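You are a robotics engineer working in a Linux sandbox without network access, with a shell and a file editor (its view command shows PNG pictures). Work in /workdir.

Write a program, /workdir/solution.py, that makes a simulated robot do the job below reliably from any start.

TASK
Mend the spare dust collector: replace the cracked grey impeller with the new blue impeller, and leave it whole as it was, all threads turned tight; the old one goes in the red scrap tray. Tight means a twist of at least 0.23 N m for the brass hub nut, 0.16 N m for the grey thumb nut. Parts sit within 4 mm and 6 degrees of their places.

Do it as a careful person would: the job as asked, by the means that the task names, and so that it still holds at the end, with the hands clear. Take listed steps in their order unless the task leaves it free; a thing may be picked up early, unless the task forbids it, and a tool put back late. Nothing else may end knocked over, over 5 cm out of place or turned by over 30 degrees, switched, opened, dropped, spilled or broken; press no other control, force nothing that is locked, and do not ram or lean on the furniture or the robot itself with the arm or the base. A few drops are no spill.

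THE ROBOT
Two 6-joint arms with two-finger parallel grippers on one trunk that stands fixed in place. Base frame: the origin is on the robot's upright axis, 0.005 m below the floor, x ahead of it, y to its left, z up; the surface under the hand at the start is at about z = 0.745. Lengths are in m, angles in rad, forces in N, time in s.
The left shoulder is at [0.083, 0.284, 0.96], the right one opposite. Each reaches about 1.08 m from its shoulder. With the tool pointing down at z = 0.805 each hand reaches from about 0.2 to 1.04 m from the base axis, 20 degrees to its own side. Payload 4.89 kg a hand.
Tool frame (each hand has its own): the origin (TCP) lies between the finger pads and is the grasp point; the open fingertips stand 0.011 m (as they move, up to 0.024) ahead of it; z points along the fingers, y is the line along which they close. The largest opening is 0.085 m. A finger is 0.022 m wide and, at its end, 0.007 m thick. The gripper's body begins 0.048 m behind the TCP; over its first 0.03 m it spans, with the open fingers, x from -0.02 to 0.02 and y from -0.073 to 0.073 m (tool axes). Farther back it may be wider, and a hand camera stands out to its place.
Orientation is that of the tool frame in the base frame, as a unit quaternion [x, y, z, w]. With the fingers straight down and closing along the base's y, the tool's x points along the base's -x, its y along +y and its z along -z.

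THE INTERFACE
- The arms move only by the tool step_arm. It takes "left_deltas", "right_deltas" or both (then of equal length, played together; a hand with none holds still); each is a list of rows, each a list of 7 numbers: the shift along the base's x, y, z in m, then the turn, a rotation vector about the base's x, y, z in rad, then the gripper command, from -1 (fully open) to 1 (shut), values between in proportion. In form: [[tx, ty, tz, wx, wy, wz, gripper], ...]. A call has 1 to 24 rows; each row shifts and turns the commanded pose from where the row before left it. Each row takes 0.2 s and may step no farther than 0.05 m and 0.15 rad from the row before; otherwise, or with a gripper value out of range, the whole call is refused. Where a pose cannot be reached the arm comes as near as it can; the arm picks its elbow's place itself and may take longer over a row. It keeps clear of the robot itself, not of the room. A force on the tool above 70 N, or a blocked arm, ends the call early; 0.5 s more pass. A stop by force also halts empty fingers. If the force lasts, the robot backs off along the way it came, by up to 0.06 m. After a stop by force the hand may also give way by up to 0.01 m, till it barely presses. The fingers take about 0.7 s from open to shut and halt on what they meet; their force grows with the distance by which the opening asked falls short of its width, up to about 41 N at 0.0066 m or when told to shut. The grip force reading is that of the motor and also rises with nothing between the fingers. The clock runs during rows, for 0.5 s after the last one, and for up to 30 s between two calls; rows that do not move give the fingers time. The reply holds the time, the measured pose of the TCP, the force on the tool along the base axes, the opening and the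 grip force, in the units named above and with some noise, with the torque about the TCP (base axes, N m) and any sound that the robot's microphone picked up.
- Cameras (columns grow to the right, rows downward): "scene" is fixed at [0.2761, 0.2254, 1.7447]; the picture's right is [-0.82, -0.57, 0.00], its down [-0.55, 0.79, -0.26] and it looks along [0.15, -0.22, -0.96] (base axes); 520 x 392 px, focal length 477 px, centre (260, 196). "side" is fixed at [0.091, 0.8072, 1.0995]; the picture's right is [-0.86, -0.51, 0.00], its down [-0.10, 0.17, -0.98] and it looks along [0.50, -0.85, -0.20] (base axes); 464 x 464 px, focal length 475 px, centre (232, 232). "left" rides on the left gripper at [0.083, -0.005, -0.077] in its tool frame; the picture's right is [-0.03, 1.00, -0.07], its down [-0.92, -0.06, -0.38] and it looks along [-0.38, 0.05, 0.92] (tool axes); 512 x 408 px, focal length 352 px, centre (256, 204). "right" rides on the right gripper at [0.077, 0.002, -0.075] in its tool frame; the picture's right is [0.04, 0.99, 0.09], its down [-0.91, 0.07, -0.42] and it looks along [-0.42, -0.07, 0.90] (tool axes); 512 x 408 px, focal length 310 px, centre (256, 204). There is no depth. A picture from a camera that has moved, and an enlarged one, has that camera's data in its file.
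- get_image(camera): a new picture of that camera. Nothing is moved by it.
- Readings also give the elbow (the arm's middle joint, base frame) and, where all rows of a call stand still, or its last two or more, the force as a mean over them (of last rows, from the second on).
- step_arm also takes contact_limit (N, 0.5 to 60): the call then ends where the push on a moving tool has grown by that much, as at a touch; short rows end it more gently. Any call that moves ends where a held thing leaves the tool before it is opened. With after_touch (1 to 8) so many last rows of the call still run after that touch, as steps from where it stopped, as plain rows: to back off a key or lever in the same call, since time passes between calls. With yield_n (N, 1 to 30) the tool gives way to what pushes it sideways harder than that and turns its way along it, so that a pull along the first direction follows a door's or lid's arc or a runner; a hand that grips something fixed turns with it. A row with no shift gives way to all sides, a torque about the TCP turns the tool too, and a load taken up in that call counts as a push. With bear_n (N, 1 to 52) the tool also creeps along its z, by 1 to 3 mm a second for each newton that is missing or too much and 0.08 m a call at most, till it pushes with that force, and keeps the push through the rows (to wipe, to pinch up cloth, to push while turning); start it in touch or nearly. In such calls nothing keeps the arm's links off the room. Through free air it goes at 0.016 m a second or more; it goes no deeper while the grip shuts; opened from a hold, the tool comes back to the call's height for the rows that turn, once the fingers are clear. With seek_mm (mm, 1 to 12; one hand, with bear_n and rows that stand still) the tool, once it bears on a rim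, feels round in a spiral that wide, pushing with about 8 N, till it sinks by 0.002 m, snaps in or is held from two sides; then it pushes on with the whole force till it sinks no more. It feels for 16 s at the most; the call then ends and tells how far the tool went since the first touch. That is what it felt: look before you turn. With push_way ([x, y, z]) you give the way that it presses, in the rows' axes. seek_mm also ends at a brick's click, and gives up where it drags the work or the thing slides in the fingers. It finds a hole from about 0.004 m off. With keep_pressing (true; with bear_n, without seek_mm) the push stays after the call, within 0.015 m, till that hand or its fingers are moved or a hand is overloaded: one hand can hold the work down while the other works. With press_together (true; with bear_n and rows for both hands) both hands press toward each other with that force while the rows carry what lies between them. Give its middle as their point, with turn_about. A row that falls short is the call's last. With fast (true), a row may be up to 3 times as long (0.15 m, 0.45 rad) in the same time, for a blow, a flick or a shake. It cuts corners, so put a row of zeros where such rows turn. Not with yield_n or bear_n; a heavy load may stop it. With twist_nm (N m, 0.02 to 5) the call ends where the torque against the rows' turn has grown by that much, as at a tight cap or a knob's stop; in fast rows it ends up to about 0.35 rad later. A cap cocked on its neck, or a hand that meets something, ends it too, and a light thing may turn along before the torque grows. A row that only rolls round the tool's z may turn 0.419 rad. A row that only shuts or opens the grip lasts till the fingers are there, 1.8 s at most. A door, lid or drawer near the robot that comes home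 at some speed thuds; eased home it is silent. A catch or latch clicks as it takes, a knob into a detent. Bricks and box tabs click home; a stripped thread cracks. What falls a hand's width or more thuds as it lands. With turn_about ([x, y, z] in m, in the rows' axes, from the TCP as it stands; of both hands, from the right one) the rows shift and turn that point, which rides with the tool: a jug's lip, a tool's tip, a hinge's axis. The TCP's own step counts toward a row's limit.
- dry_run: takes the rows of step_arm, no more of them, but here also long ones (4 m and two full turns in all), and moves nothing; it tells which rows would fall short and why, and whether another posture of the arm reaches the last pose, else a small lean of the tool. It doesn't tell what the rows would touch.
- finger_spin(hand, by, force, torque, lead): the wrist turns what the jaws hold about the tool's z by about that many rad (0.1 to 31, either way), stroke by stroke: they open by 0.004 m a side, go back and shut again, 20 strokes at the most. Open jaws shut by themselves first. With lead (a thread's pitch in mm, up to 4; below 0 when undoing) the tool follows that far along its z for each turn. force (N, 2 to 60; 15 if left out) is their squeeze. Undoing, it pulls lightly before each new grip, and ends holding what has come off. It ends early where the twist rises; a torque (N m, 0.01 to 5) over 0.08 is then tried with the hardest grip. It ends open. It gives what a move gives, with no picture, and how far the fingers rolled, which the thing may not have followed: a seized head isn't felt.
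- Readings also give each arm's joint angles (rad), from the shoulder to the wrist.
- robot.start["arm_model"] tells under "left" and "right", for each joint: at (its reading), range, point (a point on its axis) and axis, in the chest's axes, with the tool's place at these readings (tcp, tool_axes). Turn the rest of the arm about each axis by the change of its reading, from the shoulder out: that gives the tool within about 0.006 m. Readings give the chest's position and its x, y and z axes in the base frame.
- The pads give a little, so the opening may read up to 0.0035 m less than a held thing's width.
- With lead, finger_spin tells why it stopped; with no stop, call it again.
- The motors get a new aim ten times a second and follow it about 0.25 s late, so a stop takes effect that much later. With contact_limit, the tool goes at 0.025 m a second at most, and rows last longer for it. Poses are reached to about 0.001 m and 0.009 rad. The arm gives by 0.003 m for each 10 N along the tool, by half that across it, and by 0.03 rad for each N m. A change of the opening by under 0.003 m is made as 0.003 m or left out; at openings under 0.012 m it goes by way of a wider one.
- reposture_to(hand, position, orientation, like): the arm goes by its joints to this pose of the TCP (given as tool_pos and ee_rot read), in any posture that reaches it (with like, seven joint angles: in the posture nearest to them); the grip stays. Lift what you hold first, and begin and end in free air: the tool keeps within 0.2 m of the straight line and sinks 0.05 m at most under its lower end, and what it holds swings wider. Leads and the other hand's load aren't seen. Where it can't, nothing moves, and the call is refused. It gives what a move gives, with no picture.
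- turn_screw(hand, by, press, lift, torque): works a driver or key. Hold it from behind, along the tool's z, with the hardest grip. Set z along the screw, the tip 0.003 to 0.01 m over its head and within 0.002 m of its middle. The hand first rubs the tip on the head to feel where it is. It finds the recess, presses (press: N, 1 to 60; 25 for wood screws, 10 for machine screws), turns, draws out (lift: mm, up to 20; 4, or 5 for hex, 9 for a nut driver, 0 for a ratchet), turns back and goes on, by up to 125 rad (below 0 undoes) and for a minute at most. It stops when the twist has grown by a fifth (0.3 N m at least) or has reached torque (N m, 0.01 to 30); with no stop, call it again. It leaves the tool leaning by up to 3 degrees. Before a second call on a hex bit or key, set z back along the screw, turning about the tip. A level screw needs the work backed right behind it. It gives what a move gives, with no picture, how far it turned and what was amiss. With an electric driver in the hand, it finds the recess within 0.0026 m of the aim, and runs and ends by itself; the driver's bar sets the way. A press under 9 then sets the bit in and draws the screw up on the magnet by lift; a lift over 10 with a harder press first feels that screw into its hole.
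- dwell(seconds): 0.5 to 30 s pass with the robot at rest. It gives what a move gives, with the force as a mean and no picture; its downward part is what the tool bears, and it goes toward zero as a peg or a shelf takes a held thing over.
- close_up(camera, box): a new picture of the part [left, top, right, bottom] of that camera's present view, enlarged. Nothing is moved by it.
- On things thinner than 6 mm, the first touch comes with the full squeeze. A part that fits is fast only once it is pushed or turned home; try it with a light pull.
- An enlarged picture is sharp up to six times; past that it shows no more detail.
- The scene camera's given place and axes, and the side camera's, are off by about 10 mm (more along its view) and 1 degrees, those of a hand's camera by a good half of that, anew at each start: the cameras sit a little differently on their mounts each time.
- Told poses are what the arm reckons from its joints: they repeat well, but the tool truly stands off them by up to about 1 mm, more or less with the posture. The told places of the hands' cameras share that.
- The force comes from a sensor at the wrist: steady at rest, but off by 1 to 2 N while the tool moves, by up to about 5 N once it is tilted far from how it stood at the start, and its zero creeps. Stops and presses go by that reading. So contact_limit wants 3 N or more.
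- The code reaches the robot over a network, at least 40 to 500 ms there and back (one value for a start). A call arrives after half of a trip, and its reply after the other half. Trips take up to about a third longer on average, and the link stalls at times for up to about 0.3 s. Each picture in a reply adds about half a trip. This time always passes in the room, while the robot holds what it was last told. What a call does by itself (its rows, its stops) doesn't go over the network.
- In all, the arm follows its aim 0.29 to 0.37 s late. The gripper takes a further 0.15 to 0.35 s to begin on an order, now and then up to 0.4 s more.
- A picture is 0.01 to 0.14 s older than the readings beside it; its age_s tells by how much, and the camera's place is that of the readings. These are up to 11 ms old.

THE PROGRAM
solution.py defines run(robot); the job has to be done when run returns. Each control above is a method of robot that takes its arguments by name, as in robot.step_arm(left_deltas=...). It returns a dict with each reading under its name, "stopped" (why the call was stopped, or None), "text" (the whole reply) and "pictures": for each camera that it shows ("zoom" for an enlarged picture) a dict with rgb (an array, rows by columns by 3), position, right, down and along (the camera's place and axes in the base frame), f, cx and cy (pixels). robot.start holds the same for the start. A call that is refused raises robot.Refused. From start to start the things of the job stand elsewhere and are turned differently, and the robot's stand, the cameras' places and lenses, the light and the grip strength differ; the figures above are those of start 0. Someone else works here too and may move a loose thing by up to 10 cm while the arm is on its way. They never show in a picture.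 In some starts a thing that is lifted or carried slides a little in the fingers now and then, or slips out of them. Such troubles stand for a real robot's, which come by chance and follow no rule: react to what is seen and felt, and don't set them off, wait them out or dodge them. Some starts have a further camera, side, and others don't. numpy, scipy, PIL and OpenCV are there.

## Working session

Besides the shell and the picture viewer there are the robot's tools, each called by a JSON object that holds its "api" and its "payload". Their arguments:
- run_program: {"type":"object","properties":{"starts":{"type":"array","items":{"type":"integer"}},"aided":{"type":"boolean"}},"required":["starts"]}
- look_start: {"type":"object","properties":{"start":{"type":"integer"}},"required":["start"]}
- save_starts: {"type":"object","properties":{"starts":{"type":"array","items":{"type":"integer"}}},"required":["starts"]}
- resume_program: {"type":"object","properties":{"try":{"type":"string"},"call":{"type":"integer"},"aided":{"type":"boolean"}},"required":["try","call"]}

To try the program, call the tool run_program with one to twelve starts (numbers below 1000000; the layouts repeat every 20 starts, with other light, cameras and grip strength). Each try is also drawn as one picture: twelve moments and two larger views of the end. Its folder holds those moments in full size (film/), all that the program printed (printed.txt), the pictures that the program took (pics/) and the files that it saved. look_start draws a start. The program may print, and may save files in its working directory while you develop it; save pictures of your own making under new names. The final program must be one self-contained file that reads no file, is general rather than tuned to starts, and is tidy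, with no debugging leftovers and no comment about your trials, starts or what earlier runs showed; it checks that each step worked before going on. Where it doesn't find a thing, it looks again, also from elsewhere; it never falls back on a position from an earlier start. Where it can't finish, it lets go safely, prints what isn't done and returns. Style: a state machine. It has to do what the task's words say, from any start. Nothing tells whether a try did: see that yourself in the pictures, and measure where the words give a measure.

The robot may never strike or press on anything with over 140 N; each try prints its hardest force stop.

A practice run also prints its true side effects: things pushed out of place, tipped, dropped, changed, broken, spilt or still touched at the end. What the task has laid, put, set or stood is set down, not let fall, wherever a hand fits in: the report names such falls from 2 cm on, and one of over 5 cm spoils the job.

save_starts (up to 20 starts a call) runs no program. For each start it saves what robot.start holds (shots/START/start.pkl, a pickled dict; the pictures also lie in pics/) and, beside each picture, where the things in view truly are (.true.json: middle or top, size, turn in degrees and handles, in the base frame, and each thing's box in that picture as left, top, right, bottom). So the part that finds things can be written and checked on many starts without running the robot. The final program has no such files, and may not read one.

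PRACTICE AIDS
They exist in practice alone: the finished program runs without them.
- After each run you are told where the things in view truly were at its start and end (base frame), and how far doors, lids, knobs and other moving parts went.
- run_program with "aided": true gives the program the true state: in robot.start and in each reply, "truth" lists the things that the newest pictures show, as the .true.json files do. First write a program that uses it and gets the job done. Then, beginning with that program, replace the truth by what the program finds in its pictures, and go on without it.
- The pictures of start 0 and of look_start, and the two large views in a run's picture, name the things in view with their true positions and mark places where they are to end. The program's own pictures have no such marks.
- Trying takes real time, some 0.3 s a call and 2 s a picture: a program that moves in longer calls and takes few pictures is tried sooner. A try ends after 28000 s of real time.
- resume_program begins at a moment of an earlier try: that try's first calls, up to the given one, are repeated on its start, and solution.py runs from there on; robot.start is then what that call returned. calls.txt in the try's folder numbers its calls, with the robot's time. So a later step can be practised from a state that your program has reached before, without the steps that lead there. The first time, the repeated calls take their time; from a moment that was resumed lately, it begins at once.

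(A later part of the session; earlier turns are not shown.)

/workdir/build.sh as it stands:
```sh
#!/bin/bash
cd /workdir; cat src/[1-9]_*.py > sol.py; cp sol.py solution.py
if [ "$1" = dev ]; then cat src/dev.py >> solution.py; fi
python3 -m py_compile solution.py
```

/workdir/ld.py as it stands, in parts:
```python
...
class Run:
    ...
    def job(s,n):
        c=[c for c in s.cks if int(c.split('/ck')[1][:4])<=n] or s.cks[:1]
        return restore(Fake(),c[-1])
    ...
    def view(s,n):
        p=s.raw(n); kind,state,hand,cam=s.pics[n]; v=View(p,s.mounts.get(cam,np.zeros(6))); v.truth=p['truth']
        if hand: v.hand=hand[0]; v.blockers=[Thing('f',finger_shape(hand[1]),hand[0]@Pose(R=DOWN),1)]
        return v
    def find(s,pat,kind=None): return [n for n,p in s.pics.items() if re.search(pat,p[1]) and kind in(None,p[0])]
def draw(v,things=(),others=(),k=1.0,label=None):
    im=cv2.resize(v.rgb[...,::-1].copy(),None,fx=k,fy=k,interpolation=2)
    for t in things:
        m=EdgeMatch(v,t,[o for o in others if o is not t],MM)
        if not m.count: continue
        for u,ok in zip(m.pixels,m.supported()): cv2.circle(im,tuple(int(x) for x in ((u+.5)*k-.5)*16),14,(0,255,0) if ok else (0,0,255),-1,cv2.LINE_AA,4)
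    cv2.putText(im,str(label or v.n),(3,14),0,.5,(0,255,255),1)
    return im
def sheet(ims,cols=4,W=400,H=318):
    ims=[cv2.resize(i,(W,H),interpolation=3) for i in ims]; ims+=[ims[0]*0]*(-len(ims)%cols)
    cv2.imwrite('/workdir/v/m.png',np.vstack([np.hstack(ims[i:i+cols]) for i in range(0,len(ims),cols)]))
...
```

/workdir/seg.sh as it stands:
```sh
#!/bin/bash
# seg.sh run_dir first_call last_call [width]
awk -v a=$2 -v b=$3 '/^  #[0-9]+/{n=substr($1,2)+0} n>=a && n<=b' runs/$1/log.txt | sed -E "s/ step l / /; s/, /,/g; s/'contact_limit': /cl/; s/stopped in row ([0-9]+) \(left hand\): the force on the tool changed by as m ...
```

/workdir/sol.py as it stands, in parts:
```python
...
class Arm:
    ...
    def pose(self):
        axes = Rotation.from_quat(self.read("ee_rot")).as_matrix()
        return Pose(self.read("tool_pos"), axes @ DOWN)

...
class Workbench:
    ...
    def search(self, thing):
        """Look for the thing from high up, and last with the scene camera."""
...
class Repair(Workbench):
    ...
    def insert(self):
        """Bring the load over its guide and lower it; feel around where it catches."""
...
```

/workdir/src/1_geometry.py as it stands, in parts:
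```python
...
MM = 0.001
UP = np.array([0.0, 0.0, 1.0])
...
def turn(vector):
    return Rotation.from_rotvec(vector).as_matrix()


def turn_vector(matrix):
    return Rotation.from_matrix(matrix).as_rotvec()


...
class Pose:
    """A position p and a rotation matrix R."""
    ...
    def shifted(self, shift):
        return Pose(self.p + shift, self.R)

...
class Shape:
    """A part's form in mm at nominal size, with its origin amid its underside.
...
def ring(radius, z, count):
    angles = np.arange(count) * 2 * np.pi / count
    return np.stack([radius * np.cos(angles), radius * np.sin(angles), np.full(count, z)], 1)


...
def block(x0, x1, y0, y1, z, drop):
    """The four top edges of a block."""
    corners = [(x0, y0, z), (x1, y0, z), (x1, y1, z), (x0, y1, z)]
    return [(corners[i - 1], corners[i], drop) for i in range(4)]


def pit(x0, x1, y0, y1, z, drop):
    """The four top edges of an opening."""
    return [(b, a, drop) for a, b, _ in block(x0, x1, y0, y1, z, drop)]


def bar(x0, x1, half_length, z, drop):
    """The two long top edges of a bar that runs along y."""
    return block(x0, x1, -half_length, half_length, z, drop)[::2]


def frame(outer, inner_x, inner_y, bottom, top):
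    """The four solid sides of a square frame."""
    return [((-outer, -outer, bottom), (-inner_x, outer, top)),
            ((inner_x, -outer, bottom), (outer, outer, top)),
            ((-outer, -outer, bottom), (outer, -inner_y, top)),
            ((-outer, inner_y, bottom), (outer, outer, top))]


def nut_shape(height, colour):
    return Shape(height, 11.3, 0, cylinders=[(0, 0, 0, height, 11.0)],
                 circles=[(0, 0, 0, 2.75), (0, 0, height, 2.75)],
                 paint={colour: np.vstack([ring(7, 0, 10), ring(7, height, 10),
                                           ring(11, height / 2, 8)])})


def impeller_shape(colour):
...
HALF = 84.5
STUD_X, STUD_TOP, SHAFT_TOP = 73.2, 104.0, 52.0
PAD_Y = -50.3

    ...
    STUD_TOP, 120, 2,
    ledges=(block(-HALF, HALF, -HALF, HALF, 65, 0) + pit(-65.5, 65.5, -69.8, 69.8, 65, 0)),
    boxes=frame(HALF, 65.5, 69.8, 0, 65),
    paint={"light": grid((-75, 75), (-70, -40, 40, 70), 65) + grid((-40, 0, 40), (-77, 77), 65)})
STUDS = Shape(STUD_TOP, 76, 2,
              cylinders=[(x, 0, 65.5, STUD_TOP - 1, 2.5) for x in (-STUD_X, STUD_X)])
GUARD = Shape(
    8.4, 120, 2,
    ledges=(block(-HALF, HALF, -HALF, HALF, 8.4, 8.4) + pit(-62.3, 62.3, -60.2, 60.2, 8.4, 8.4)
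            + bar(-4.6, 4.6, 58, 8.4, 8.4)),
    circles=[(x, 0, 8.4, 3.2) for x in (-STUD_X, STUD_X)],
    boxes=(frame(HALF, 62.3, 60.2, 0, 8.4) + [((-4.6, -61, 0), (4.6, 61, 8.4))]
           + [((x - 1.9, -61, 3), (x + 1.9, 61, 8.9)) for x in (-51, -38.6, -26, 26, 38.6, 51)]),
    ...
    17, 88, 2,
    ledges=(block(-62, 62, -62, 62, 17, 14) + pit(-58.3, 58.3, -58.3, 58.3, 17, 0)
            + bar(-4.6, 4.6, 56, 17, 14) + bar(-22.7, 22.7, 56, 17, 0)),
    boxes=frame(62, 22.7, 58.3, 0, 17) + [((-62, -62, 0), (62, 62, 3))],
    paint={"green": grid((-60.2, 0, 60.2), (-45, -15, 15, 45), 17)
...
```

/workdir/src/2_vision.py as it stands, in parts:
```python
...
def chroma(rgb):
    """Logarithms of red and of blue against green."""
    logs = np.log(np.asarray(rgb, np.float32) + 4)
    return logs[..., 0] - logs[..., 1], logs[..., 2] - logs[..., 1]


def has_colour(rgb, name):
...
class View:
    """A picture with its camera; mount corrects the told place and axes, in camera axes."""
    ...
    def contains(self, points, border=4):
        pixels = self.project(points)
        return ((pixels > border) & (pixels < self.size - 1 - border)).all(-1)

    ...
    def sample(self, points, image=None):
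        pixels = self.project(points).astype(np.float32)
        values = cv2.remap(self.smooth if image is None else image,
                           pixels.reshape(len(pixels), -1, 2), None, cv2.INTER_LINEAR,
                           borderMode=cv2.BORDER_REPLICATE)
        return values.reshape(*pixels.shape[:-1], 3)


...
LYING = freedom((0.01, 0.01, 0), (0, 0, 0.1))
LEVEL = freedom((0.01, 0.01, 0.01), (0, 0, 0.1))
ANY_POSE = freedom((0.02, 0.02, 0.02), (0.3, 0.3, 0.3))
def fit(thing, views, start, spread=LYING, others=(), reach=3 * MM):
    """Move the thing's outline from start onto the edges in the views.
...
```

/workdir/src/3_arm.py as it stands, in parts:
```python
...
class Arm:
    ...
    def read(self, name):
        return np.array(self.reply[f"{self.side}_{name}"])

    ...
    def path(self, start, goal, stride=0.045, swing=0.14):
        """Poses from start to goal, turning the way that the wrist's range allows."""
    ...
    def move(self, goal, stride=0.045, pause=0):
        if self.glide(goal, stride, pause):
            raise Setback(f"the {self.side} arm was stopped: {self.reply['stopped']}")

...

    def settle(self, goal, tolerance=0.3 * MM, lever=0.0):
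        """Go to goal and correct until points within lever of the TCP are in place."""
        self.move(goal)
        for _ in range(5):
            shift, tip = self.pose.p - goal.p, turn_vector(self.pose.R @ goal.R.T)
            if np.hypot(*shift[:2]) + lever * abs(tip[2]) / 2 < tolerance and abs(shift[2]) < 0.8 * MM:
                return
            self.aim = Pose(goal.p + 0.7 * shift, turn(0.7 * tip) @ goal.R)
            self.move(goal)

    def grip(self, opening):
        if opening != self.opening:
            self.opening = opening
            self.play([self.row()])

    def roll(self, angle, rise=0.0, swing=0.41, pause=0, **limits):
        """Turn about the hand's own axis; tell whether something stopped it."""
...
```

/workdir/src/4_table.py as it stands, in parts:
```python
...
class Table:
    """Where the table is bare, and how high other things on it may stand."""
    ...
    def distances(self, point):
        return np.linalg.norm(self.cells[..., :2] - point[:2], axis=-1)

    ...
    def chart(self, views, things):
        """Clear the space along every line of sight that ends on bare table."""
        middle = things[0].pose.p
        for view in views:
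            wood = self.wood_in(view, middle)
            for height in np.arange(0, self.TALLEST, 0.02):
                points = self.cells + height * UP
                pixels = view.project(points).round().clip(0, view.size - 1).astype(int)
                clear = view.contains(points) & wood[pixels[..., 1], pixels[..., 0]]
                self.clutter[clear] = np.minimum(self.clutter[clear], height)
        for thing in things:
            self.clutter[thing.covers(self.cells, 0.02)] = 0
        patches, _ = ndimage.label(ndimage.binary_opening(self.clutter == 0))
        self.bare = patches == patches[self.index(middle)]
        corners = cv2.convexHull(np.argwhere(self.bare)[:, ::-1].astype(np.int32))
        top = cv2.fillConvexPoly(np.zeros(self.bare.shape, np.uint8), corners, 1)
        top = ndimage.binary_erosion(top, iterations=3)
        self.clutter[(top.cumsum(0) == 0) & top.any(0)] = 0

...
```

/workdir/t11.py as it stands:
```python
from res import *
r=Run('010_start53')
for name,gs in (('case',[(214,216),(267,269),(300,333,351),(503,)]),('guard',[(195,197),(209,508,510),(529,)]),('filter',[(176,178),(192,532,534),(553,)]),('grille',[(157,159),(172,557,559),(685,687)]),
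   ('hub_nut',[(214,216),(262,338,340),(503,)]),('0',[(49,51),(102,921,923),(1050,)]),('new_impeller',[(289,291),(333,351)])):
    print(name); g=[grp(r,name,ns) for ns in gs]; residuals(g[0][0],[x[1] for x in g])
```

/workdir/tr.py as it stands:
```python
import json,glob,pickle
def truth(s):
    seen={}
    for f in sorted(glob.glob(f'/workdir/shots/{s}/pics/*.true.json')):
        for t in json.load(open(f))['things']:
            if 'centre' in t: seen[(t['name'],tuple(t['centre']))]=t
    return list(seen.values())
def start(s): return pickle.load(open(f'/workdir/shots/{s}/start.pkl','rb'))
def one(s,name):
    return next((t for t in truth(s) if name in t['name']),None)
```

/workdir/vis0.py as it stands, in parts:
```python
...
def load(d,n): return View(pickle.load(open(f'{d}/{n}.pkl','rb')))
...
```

```bash
cd /workdir && ./seg.sh 010_start53 557 572 170; cat > t12.py <<'E'
from ld import *
r=Run('010_start53')
for n in r.find('insert','left'):
    v=r.view(n); job=r.job(n); p=job.load; p.pose=v.hand@job.in_hand
    if p.torque: hand=v.hand; v=r.view(n+1); v.hand=hand
    print(p.name,n)
    for nm,sp,dz in (('lying',LYING,0),('level',LEVEL,0),('level-4',LEVEL,-.004),('any-4',ANY_POSE,-.004)):
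        s=fit(p,[v],p.pose.shifted(dz*UP),sp); print('   %-8s'%nm,(v.hand.R.T@(s.pose.p-p.pose.p)*1e3).round(1),'tilt %.1f dyaw %.1f sup %.2f'%(np.degrees(s.pose.tilt),np.degrees(s.pose.yaw-p.pose.yaw),s.support))
import json,glob,collections
c=collections.Counter()
for s in range(20):
    names={}
    for f in glob.glob('shots/%d/**/*.true.json'%s,recursive=True):
        j=json.load(open(f)); j=j if isinstance(j,list) else j.get('things',j)
        for t in j: names[t['name']]=t
    c.update(names.keys())
print(c)
E
python3 t12.py
```

```text
  #557 pic left
    fit grille #557 dof3 [0.4302 0.2896 0.7477] yaw -70.3 tilt 0.0 sc 1.050 sup 0.98 paint 1.00 share 0.98 moved [-0.1 -0.1  0. ]
STATE pick_up fit grille t=974 call=557 cpu=24
  #558 976 n3 d[-0.1,-0.1,-70.0] w-0.00  [0.3796,0.2709,0.8441] y-70.0 t0.3 F [0.2,0.3,0.7] T [-0.01,0.03,-0.01] g 0.0508 0.1 
  #559 pic left
    fit grille #559 dof3 [0.4301 0.2898 0.7477] yaw -70.3 tilt 0.0 sc 1.050 sup 0.99 paint 1.00 share 0.73 moved [-0.1  0.2  0. ]
  #560 977 n1 d[-0.1,0.2,-27.5] w-0.00  [0.38,0.2716,0.8173] y-70.0 t0.3 F [0.2,0.1,0.6] T [0.03,0.01,-0.01] g 0.0508 0.1 
  #561 979 n6 d[0.0,0.0,-22.5] w0.00 {cl3.0} [0.3805,0.2718,0.7943] y-70.0 t0.3 F [0.2,0.7,0.6] T [-0.05,0.02,-0.01] g 0.0508 0.1 
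  #562 981 n1 d[0.0,0.0,0.0] w0.00  [0.3802,0.2718,0.7944] y-70.2 t0.3 F [0.3,0.6,0.7] T [0.01,-0.15,-0.14] g 0.0296 43.1 
  #563 982 n2 d[0.0,0.0,6.0] w0.00 {cl7} [0.38,0.2718,0.7998] y-70.0 t0.3 F [0.1,-0.2,-1.3] T [0.07,0.03,-0.02] g 0.0296 42.6 
STATE insert fit grille t=982 call=563 cpu=24
  #564 984 n4 d[0.0,0.0,170.0] w0.00  [0.3805,0.2721,0.9699] y-70.0 t0.2 F [-0.5,0.7,-1.5] T [-0.08,-0.04,-0.01] g 0.0296 43.4 
  #565 986 n6 d[116.0,-221.4,0.0] w0.01  [0.496,0.0495,0.9701] y-69.6 t0.4 F [-0.2,0.7,-1.0] T [-0.08,-0.02,-0.03] g 0.0296 42.7 
  #566 988 n2 d[0.0,0.0,-41.6] w-0.00  [0.4957,0.0502,0.9285] y-69.6 t0.6 F [0.3,0.1,-0.8] T [0.0,0.08,0.0] g 0.0296 43.2 
  #567 pic left
      T padded grille [0.547,0.069,0.897] -70.0 0 [0.876,0.918]
    fit grille #567 dof6 [0.5468 0.0693 0.8788] yaw -69.6 tilt 5.0 sc 1.050 sup 0.88 paint 1.00 share 0.34 moved [ 1.1  0.7 -3.3]
    fit grille #567 dof3 [0.5436 0.0699 0.8821] yaw -67.9 tilt 0.4 sc 1.050 sup 0.41 paint 0.80 share 0.33 moved [-2.   1.3 -0. ]
    fit fan guard #567 dof3 [0.5464 0.069  0.8166] yaw -69.9 tilt 0.0 sc 1.050 sup 0.00 paint 0.00 share 0.00 moved [0. 0. 0.]
  #568 pic zoom
  #569 990 n1 d[2.9,0.7,-14.4] w-0.00  [0.4995,0.0513,0.9144] y-69.5 t4.4 F [0.3,0.2,-1.0] T [0.0,0.08,-0.01] g 0.0296 42.3 
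  #570 991 n1 d[-0.2,0.0,-0.2] w-0.00  [0.4985,0.0509,0.914] y-69.5 t4.4 F [-0.3,0.2,-0.5] T [-0.02,-0.03,-0.01] g 0.0296 42.9 
  #571 992 n1 d[0.5,0.3,0.1] w-0.00  [0.4993,0.0512,0.9135] y-69.5 t4.5 F [0.3,0.4,-1.0] T [-0.03,0.07,-0.02] g 0.0296 43.4 
  #572 995 n13 d[0.0,0.0,-38.3] w0.00 {cl3.0} [0.4992,0.0512,0.8899] y-69.5 t4.5 F [0.0,0.3,-0.9] T [0.0,0.02,-0.02] g 0.0296 42.9 TOUCH 10
blue impeller 300
   lying    [-0.5 -0.1 -0. ] tilt 0.1 dyaw -0.1 sup 0.73
   level    [-0.3 -0.1 -0.4] tilt 0.1 dyaw -0.2 sup 0.79
   level-4  [-0.3 -0.1 -0.4] tilt 0.1 dyaw -0.2 sup 0.79
   any-4    [-0.4 -0.2 -0.3] tilt 0.4 dyaw -0.2 sup 0.76
hub nut 351
   lying    [ 0.6  0.1 -0. ] tilt 0.5 dyaw 0.0 sup 0.63
   level    [ 3.3  0.3 -3. ] tilt 0.5 dyaw 0.0 sup 0.93
   level-4  [ 3.3  0.3 -3. ] tilt 0.5 dyaw 0.0 sup 0.92
   any-4    [ 2.5  0.3 -2.4] tilt 1.9 dyaw 0.0 sup 0.91
fan guard 518
   lying    [-0.3  0.3 -0. ] tilt 0.2 dyaw 0.1 sup 0.62
   level    [-0.1  1.1 -1.1] tilt 0.2 dyaw 0.1 sup 0.79
   level-4  [ 0.4 -1.2 -3.9] tilt 0.2 dyaw -0.1 sup 0.60
   any-4    [ 0.3  0.2 -4. ] tilt 1.6 dyaw 0.0 sup 0.72
filter 542
   lying    [-0.4  0.4  0. ] tilt 0.6 dyaw -0.0 sup 0.80
   level    [-0.1 -0.2 -1. ] tilt 0.6 dyaw -0.1 sup 0.83
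   level-4  [ 0.5  1.7 -3.5] tilt 0.6 dyaw -0.1 sup 0.74
   any-4    [ 0.2  0.9 -3.6] tilt 1.7 dyaw 0.2 sup 0.87
grille 567
   lying    [-1.1 -1.9  0. ] tilt 0.3 dyaw 0.5 sup 0.52
   level    [-0.2  2.1 -5.5] tilt 0.3 dyaw 0.3 sup 0.91
   level-4  [-0.2  2.1 -5.5] tilt 0.3 dyaw 0.3 sup 0.91
   any-4    [ 0.1  1.9 -5.3] tilt 0.4 dyaw 0.2 sup 0.96
grille 697
   lying    [ 0.6  1.6 -0. ] tilt 0.2 dyaw -0.1 sup 0.93
   level    [ 0.5  1.7 -0.1] tilt 0.2 dyaw -0.0 sup 0.94
   level-4  [ 1.2 -0.1 -4.3] tilt 0.2 dyaw -0.5 sup 0.65
   any-4    [ 1.1  0.3 -4.4] tilt 4.6 dyaw -0.5 sup 0.74
second thumb nut 721
   lying    [0.3 0.8 0. ] tilt 0.5 dyaw 0.0 sup 0.45
   level    [ 3.6  0.6 -3.3] tilt 0.5 dyaw 0.0 sup 0.63
   level-4  [ 3.5  0.6 -3.3] tilt 0.5 dyaw 0.0 sup 0.63
   any-4    [ 2.1  0.6 -2.2] tilt 2.7 dyaw -0.0 sup 0.88
first thumb nut 931
   lying    [1.  0.6 0. ] tilt 0.0 dyaw 0.0 sup 0.64
   level    [ 3.6  0.6 -3. ] tilt 0.0 dyaw 0.0 sup 0.72
   level-4  [ 3.6  0.6 -3. ] tilt 0.0 dyaw 0.0 sup 0.74
   any-4    [ 2.2  0.5 -2. ] tilt 2.4 dyaw 0.0 sup 0.90
Counter({'spare dust collector case': 20, 'blue impeller': 20, 'fan guard': 20, 'pleated filter cassette': 20, 'padded grille': 20, 'grey thumb nut': 20, 'red scrap tray': 20, 'leaflet': 19, 'bag of cotton pads': 6, 'dusting brush': 5, 'polish remover bottle': 4, 'small spray bottle': 4, 'hand gel pump bottle': 4})
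```

```bash
cd /workdir && cat > t10.py <<'E'
from ld import *
r=Run('010_start53')
ims=[]
for n in (351,721,931):
    v=r.view(n); job=r.job(n); job.load.pose=v.hand@job.in_hand
    ims.append(draw(r.view(n+1),[job.load],k=1))
ims.append(draw(r.view(723)))
sheet(ims,4,450,450)
import json,glob
out=[]
for s in range(20):
    out.append([ (tr.one(s,k)['yaw']-tr.one(s,'case')['yaw'])%360 for k in ('filter','guard','grille')])
print(out)
E
python3 t10.py
```

```text
[[0.0, 0.0, 0.0], [0.0, 0.0, 0.0], [0.0, 0.0, 0.0], [0.0, 0.0, 0.0], [0.0, 0.0, 0.0], [0.0, 0.0, 0.0], [0.0, 0.0, 0.0], [0.0, 0.0, 0.0], [0.0, 0.0, 0.0], [0.0, 0.0, 0.0], [0.0, 0.0, 0.0], [0.0, 0.0, 0.0], [0.0, 0.0, 0.0], [0.0, 0.0, 0.0], [0.0, 0.0, 0.0], [0.0, 0.0, 0.0], [0.0, 0.0, 0.0], [0.0, 0.0, 0.0], [0.0, 0.0, 0.0], [0.0, 0.0, 0.0]]
```

View /workdir/v/m.png

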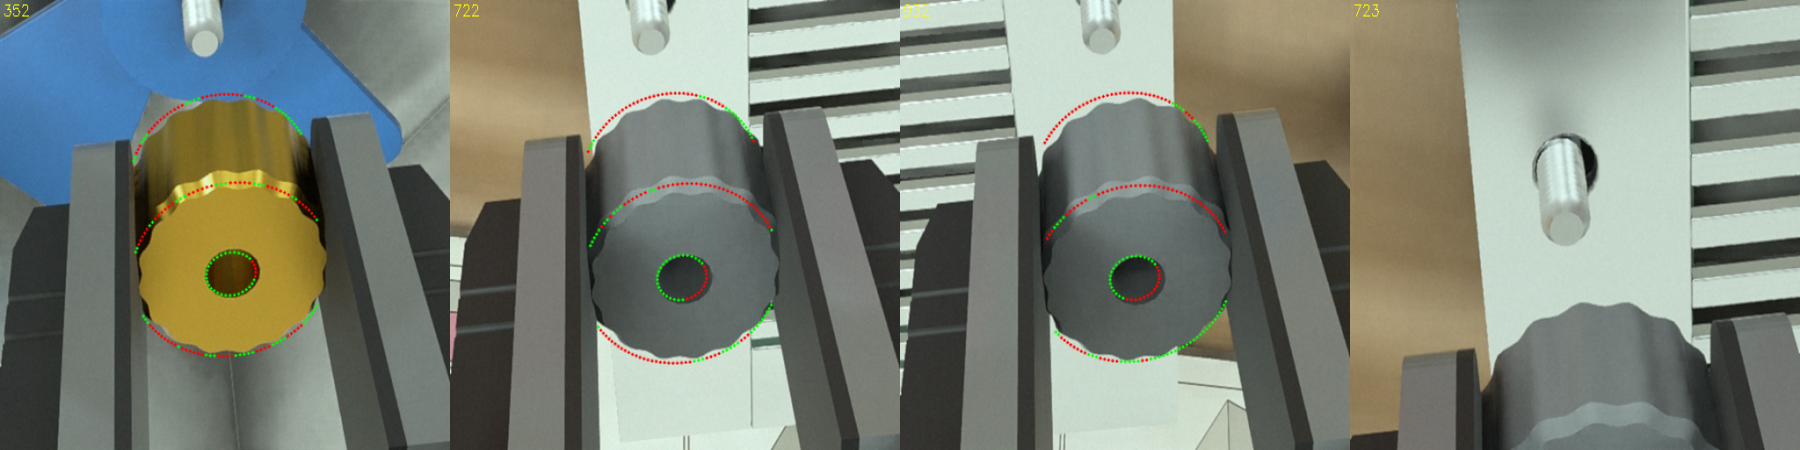

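```bash
cd /workdir
cat > ed.py <<'E'
import re
def rep(f,a,b,n=1):
    p='/workdir/src/'+f; s=open(p).read()
    assert s.count(a)>=1 and (n==0 or s.count(a)==n),(f,s.count(a),a[:60]); open(p,'w').write(s.replace(a,b))
def setdef(f,name,new):
    """replace a def (method or function) by new text"""
    p='/workdir/src/'+f; s=open(p).read()
    m=re.search(r'^( *)def %s\(.*?(?=\n+(?:\1 {0,0}\S|\S)|\Z)'%name,s,re.S|re.M); assert m,name
    open(p,'w').write(s[:m.start()]+new.strip('\n')+s[m.end():] if new else s[:m.start()].rstrip('\n')+s[m.end():])
E
python3 - <<'E'
import sys; sys.path.insert(0,'/workdir')
from ed import *
g='1_geometry.py'
setdef(g,'nut_shape','''
def nut_shape(height, colour):
    return Shape(height, 11.3, 0, cylinders=[(0, 0, 1, height - 1, 10.9)],
                 circles=[(0, 0, z, radius) for z in (0, height) for radius in (2.7, 10)],
                 paint={colour: np.vstack([ring(7, 0, 10), ring(7, height, 10),
                                           ring(11, height / 2, 8)])})
''')
rep(g,"PAD_Y = -50.3","PAD_Y = -51.6")
rep(g,"block(-HALF, HALF, -HALF, HALF, 65, 0) + pit(-65.5, 65.5, -69.8, 69.8, 65, 0)","block(-83.9, 83.9, -84.2, 84.2, 64.5, 0) + pit(-65.3, 65.3, -70, 70, 64.5, 0)")
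rep(g,'''STUDS = Shape(STUD_TOP, 76, 2,
              cylinders=[(x, 0, 65.5, STUD_TOP - 1, 2.5) for x in (-STUD_X, STUD_X)])
''','')
rep(g,'''block(-HALF, HALF, -HALF, HALF, 8.4, 8.4) + pit(-62.3, 62.3, -60.2, 60.2, 8.4, 8.4)
            + bar(-4.6, 4.6, 58, 8.4, 8.4)),
    circles=[(x, 0, 8.4, 3.2)''','''block(-84.35, 84.35, -84.35, 84.35, 7.8, 7.8) + pit(-61.8, 61.8, -60.2, 60.2, 7.7, 7.7)
            + bar(-4.7, 4.7, 58, 7.8, 7.8)),
    circles=[(x, 0, 8.2, 3.3)''')
rep(g,'''block(-62, 62, -62, 62, 17, 14) + pit(-58.3, 58.3, -58.3, 58.3, 17, 0)
            + bar(-4.6, 4.6, 56, 17, 14) + bar(-22.7, 22.7, 56, 17, 0)),
    boxes=frame(62, 22.7, 58.3, 0, 17)''','''block(-62, 62, -62, 62, 16.6, 15) + pit(-58.2, 58.2, -58.2, 58.2, 16.6, 0)
            + bar(-4.5, 4.5, 56, 16.6, 14) + bar(-22.6, 22.6, 56, 16.6, 0)),
    boxes=frame(62, 22.7, 58.3, 0, 16.8)''')
rep(g,"boxes=(frame(HALF, 62.3, 60.2, 0, 8.4) + [((-4.6, -61, 0), (4.6, 61, 8.4))]","boxes=(frame(84.35, 61.8, 60.2, 0, 7.8) + [((-4.7, -61, 0), (4.7, 61, 7.8))]")
rep(g,"boxes=frame(HALF, 65.5, 69.8, 0, 65),","boxes=frame(83.9, 65.3, 70, 0, 64.5),")

a='3_arm.py'
setdef(a,'settle','''
    def settle(self, goal, tolerance=0.3 * MM, lever=0.0):
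        self.move(goal)
        self.correct(tolerance, lever)

    def correct(self, tolerance, lever=0.0):
        """Nudge the hand until points within lever of the TCP stand where they are meant to."""
        goal = self.aim
        for leniency in np.linspace(1, 2, 7):
            shift, tip = self.pose.p - goal.p, turn_vector(self.pose.R @ goal.R.T)
            aside = np.hypot(*shift[:2]) + lever * abs(tip[2]) / 2
            if max(aside / tolerance, abs(shift[2]) / (0.8 * MM)) < leniency:
                return
            self.aim = Pose(goal.p + 0.7 * shift, turn(0.7 * tip) @ goal.R)
            self.move(goal)
''')
setdef(a,'zoom','')

t='4_table.py'
setdef(t,'wood_in','''
    def wood_colour(self, views, middle):
        """Tint and brightness of the warm colour that prevails on the table around middle."""
        near = self.cells[self.distances(middle) < 0.35]
        rgb = np.vstack([view.sample(near)[view.contains(near)] for view in views])
        red, blue = chroma(rgb)
        tints = red + 1j * blue
        alike = np.abs(tints - tints[~has_colour(rgb, "red")][::40, None]) < 0.07
        usual = alike[(alike @ (red - blue)).argmax()]
        return tints[usual].mean(), np.median(rgb[usual, 1])

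    @staticmethod
    def wood_in(view, tint, brightness):
        picture = cv2.GaussianBlur(view.rgb, (0, 0), 1.2)
        red, blue = chroma(picture)
        change = (red + 1j * blue - tint) * abs(tint) / tint
        wood = ((np.abs(change.imag) < 0.04 + 0.06 * abs(tint))
                & (change.real > -0.38 * abs(tint)) & (change.real < 0.7 * abs(tint))
                & (picture[..., 1] > 0.45 * brightness))
        return ndimage.binary_erosion(cv2.medianBlur(wood.astype(np.uint8), 5), iterations=2)
''')
rep(t,'''        for view in views:
            wood = self.wood_in(view, middle)
''','''        colour = self.wood_colour(views, middle)
        for view in views:
            wood = self.wood_in(view, *colour)
''')
E
sed -n 118,150p src/3_arm.py; python3 - <<'E'
import sys; sys.path.insert(0,'/workdir')
import os; os.chdir('/workdir')
os.system('./build.sh')
from ld import *
# wood tint vs neutral for all saved starts (scene camera and right hand camera)
for s in range(40):
    st=tr.start(s); c=tr.one(s,'case'); T=Table(c['foot_top_z'][0]); o=[]
    for cams in (('scene',),('left',),('right',)):
        try:
            t,b=T.wood_colour([View(st['pictures'][k],np.zeros(6)) for k in cams],np.array(c['centre'])); o.append('%.2f %.2f %3d'%(t.real,t.imag,b))
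        except Exception as e: o.append('--')
    print(s,' | '.join(o),end='\n' if s%2 else '      ')
E
```

```text
            self.play([self.row()])

    def roll(self, angle, rise=0.0, swing=0.41, pause=0, **limits):
        """Turn about the hand's own axis; tell whether something stopped it."""
        count = max(1, int(np.ceil(abs(angle) / swing)))
        row = self.row(rise / count * UP, angle / count * self.aim.R[:, 2])
        return self.play(count * [row] + pause * [self.row()], **limits)

    def roll_to(self, wrist):
        angle = wrist - self.wrist(self.aim)
        if abs(angle) > 0.3 and self.roll(angle):
            raise Setback(f"the {self.side} wrist was stopped: {self.reply['stopped']}")

    def twist(self, samples):
        """The mean torque with which the hand turns its load clockwise."""
        torques = [self.read("ft_torque")[2]]
        for _ in range(samples - 1):
            self.reply = self.robot.dwell(seconds=0.5)
            torques.append(self.read("ft_torque")[2])
        return float(np.mean(torques))

    def look(self):
        view = View(self.robot.get_image(camera=self.side)["pictures"][self.side], self.mount)
        view.blockers = [Thing("fingers", finger_shape(self.gap), self.pose @ Pose(R=DOWN), 1.0)]
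        return view0 0.26 -0.32 137 | 0.17 -0.38 146 | 0.28 -0.32 107      1 0.33 -0.25 144 | 0.34 -0.12 112 | 0.34 -0.19 112
2 0.34 -0.20 113 | 0.31 -0.21 107 | 0.34 -0.39  91      3 0.17 -0.45 110 | 0.18 -0.54 105 | 0.15 -0.36  96
4 0.04 -0.41 124 | 0.05 -0.35 121 | 0.11 -0.38  98      5 0.21 -0.29 143 | 0.14 -0.25 119 | 0.24 -0.22 116
6 0.30 -0.17 129 | 0.23 -0.21 123 | 0.30 -0.09 110      7 0.20 -0.44 122 | 0.22 -0.42 155 | 0.20 -0.36 126
8 0.29 -0.36 125 | 0.25 -0.33 135 | 0.13 -0.46 117      9 0.27 -0.59 113 | 0.20 -0.62 114 | 0.12 -0.59 103
10 0.21 -0.59 149 | 0.14 -0.54 123 | 0.07 -0.62 166      11 0.26 -0.52 146 | 0.19 -0.54 153 | 0.24 -0.60 120
12 0.30 -0.20 109 | 0.31 -0.21 127 | 0.28 -0.32  99      13 0.25 -0.16 113 | 0.33 -0.09  95 | 0.32 -0.08 107
14 0.19 -0.37 144 | 0.23 -0.42 135 | 0.23 -0.47 135      15 0.27 -0.31  99 | 0.23 -0.45  98 | 0.34 -0.42  94
16 0.45 -0.23 119 | 0.40 -0.26 125 | 0.35 -0.21  93      17 0.28 -0.30 114 | 0.26 -0.36 105 | 0.28 -0.30 134
18 0.29 -0.34  91 | 0.33 -0.38 116 | 0.25 -0.31 107      19 0.29 -0.30  92 | 0.36 -0.16 120 | 0.31 -0.23  92
20 0.22 -0.38 149 | 0.28 -0.38 148 | 0.23 -0.30 115      21 0.20 -0.29 167 | 0.17 -0.27 113 | 0.07 -0.20 129
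22 0.28 -0.57 112 | 0.19 -0.57 124 | 0.11 -0.56 107      23 0.20 -0.31 135 | 0.20 -0.49 108 | 0.24 -0.46 113
24 0.28 -0.48 133 | 0.21 -0.39 127 | 0.28 -0.33 136      25 0.19 -0.29 124 | 0.13 -0.39 129 | 0.09 -0.43 147
26 0.33 -0.32 114 | 0.23 -0.15 147 | 0.33 -0.18 129      27 0.22 -0.23 130 | 0.33 -0.30 137 | 0.21 -0.38 143
28 0.27 -0.19 113 | 0.19 -0.21 105 | 0.35 -0.12 108      29 0.18 -0.50 157 | 0.25 -0.44 132 | 0.12 -0.41 118
30 0.23 -0.44 137 | 0.24 -0.62 118 | 0.26 -0.57 126      31 0.13 -0.37 129 | 0.20 -0.40 138 | 0.09 -0.35 133
32 0.23 -0.32 100 | 0.30 -0.42 101 | 0.25 -0.41 106      33 0.40 -0.16 120 | 0.32 -0.13 126 | 0.35 -0.16 119
34 0.10 -0.53 135 | 0.16 -0.45 140 | 0.22 -0.43 121      35 0.25 -0.29 134 | 0.18 -0.35 138 | 0.29 -0.28 132
36 0.30 -0.25 107 | 0.14 -0.47 121 | 0.17 -0.49  78      37 0.23 -0.16 119 | 0.15 -0.13 100 | 0.16 -0.18 112
38 0.22 -0.25 128 | 0.18 -0.27 128 | 0.22 -0.27 119      39 0.13 -0.21 148 | 0.26 -0.17 144 | 0.22 -0.16 134
```

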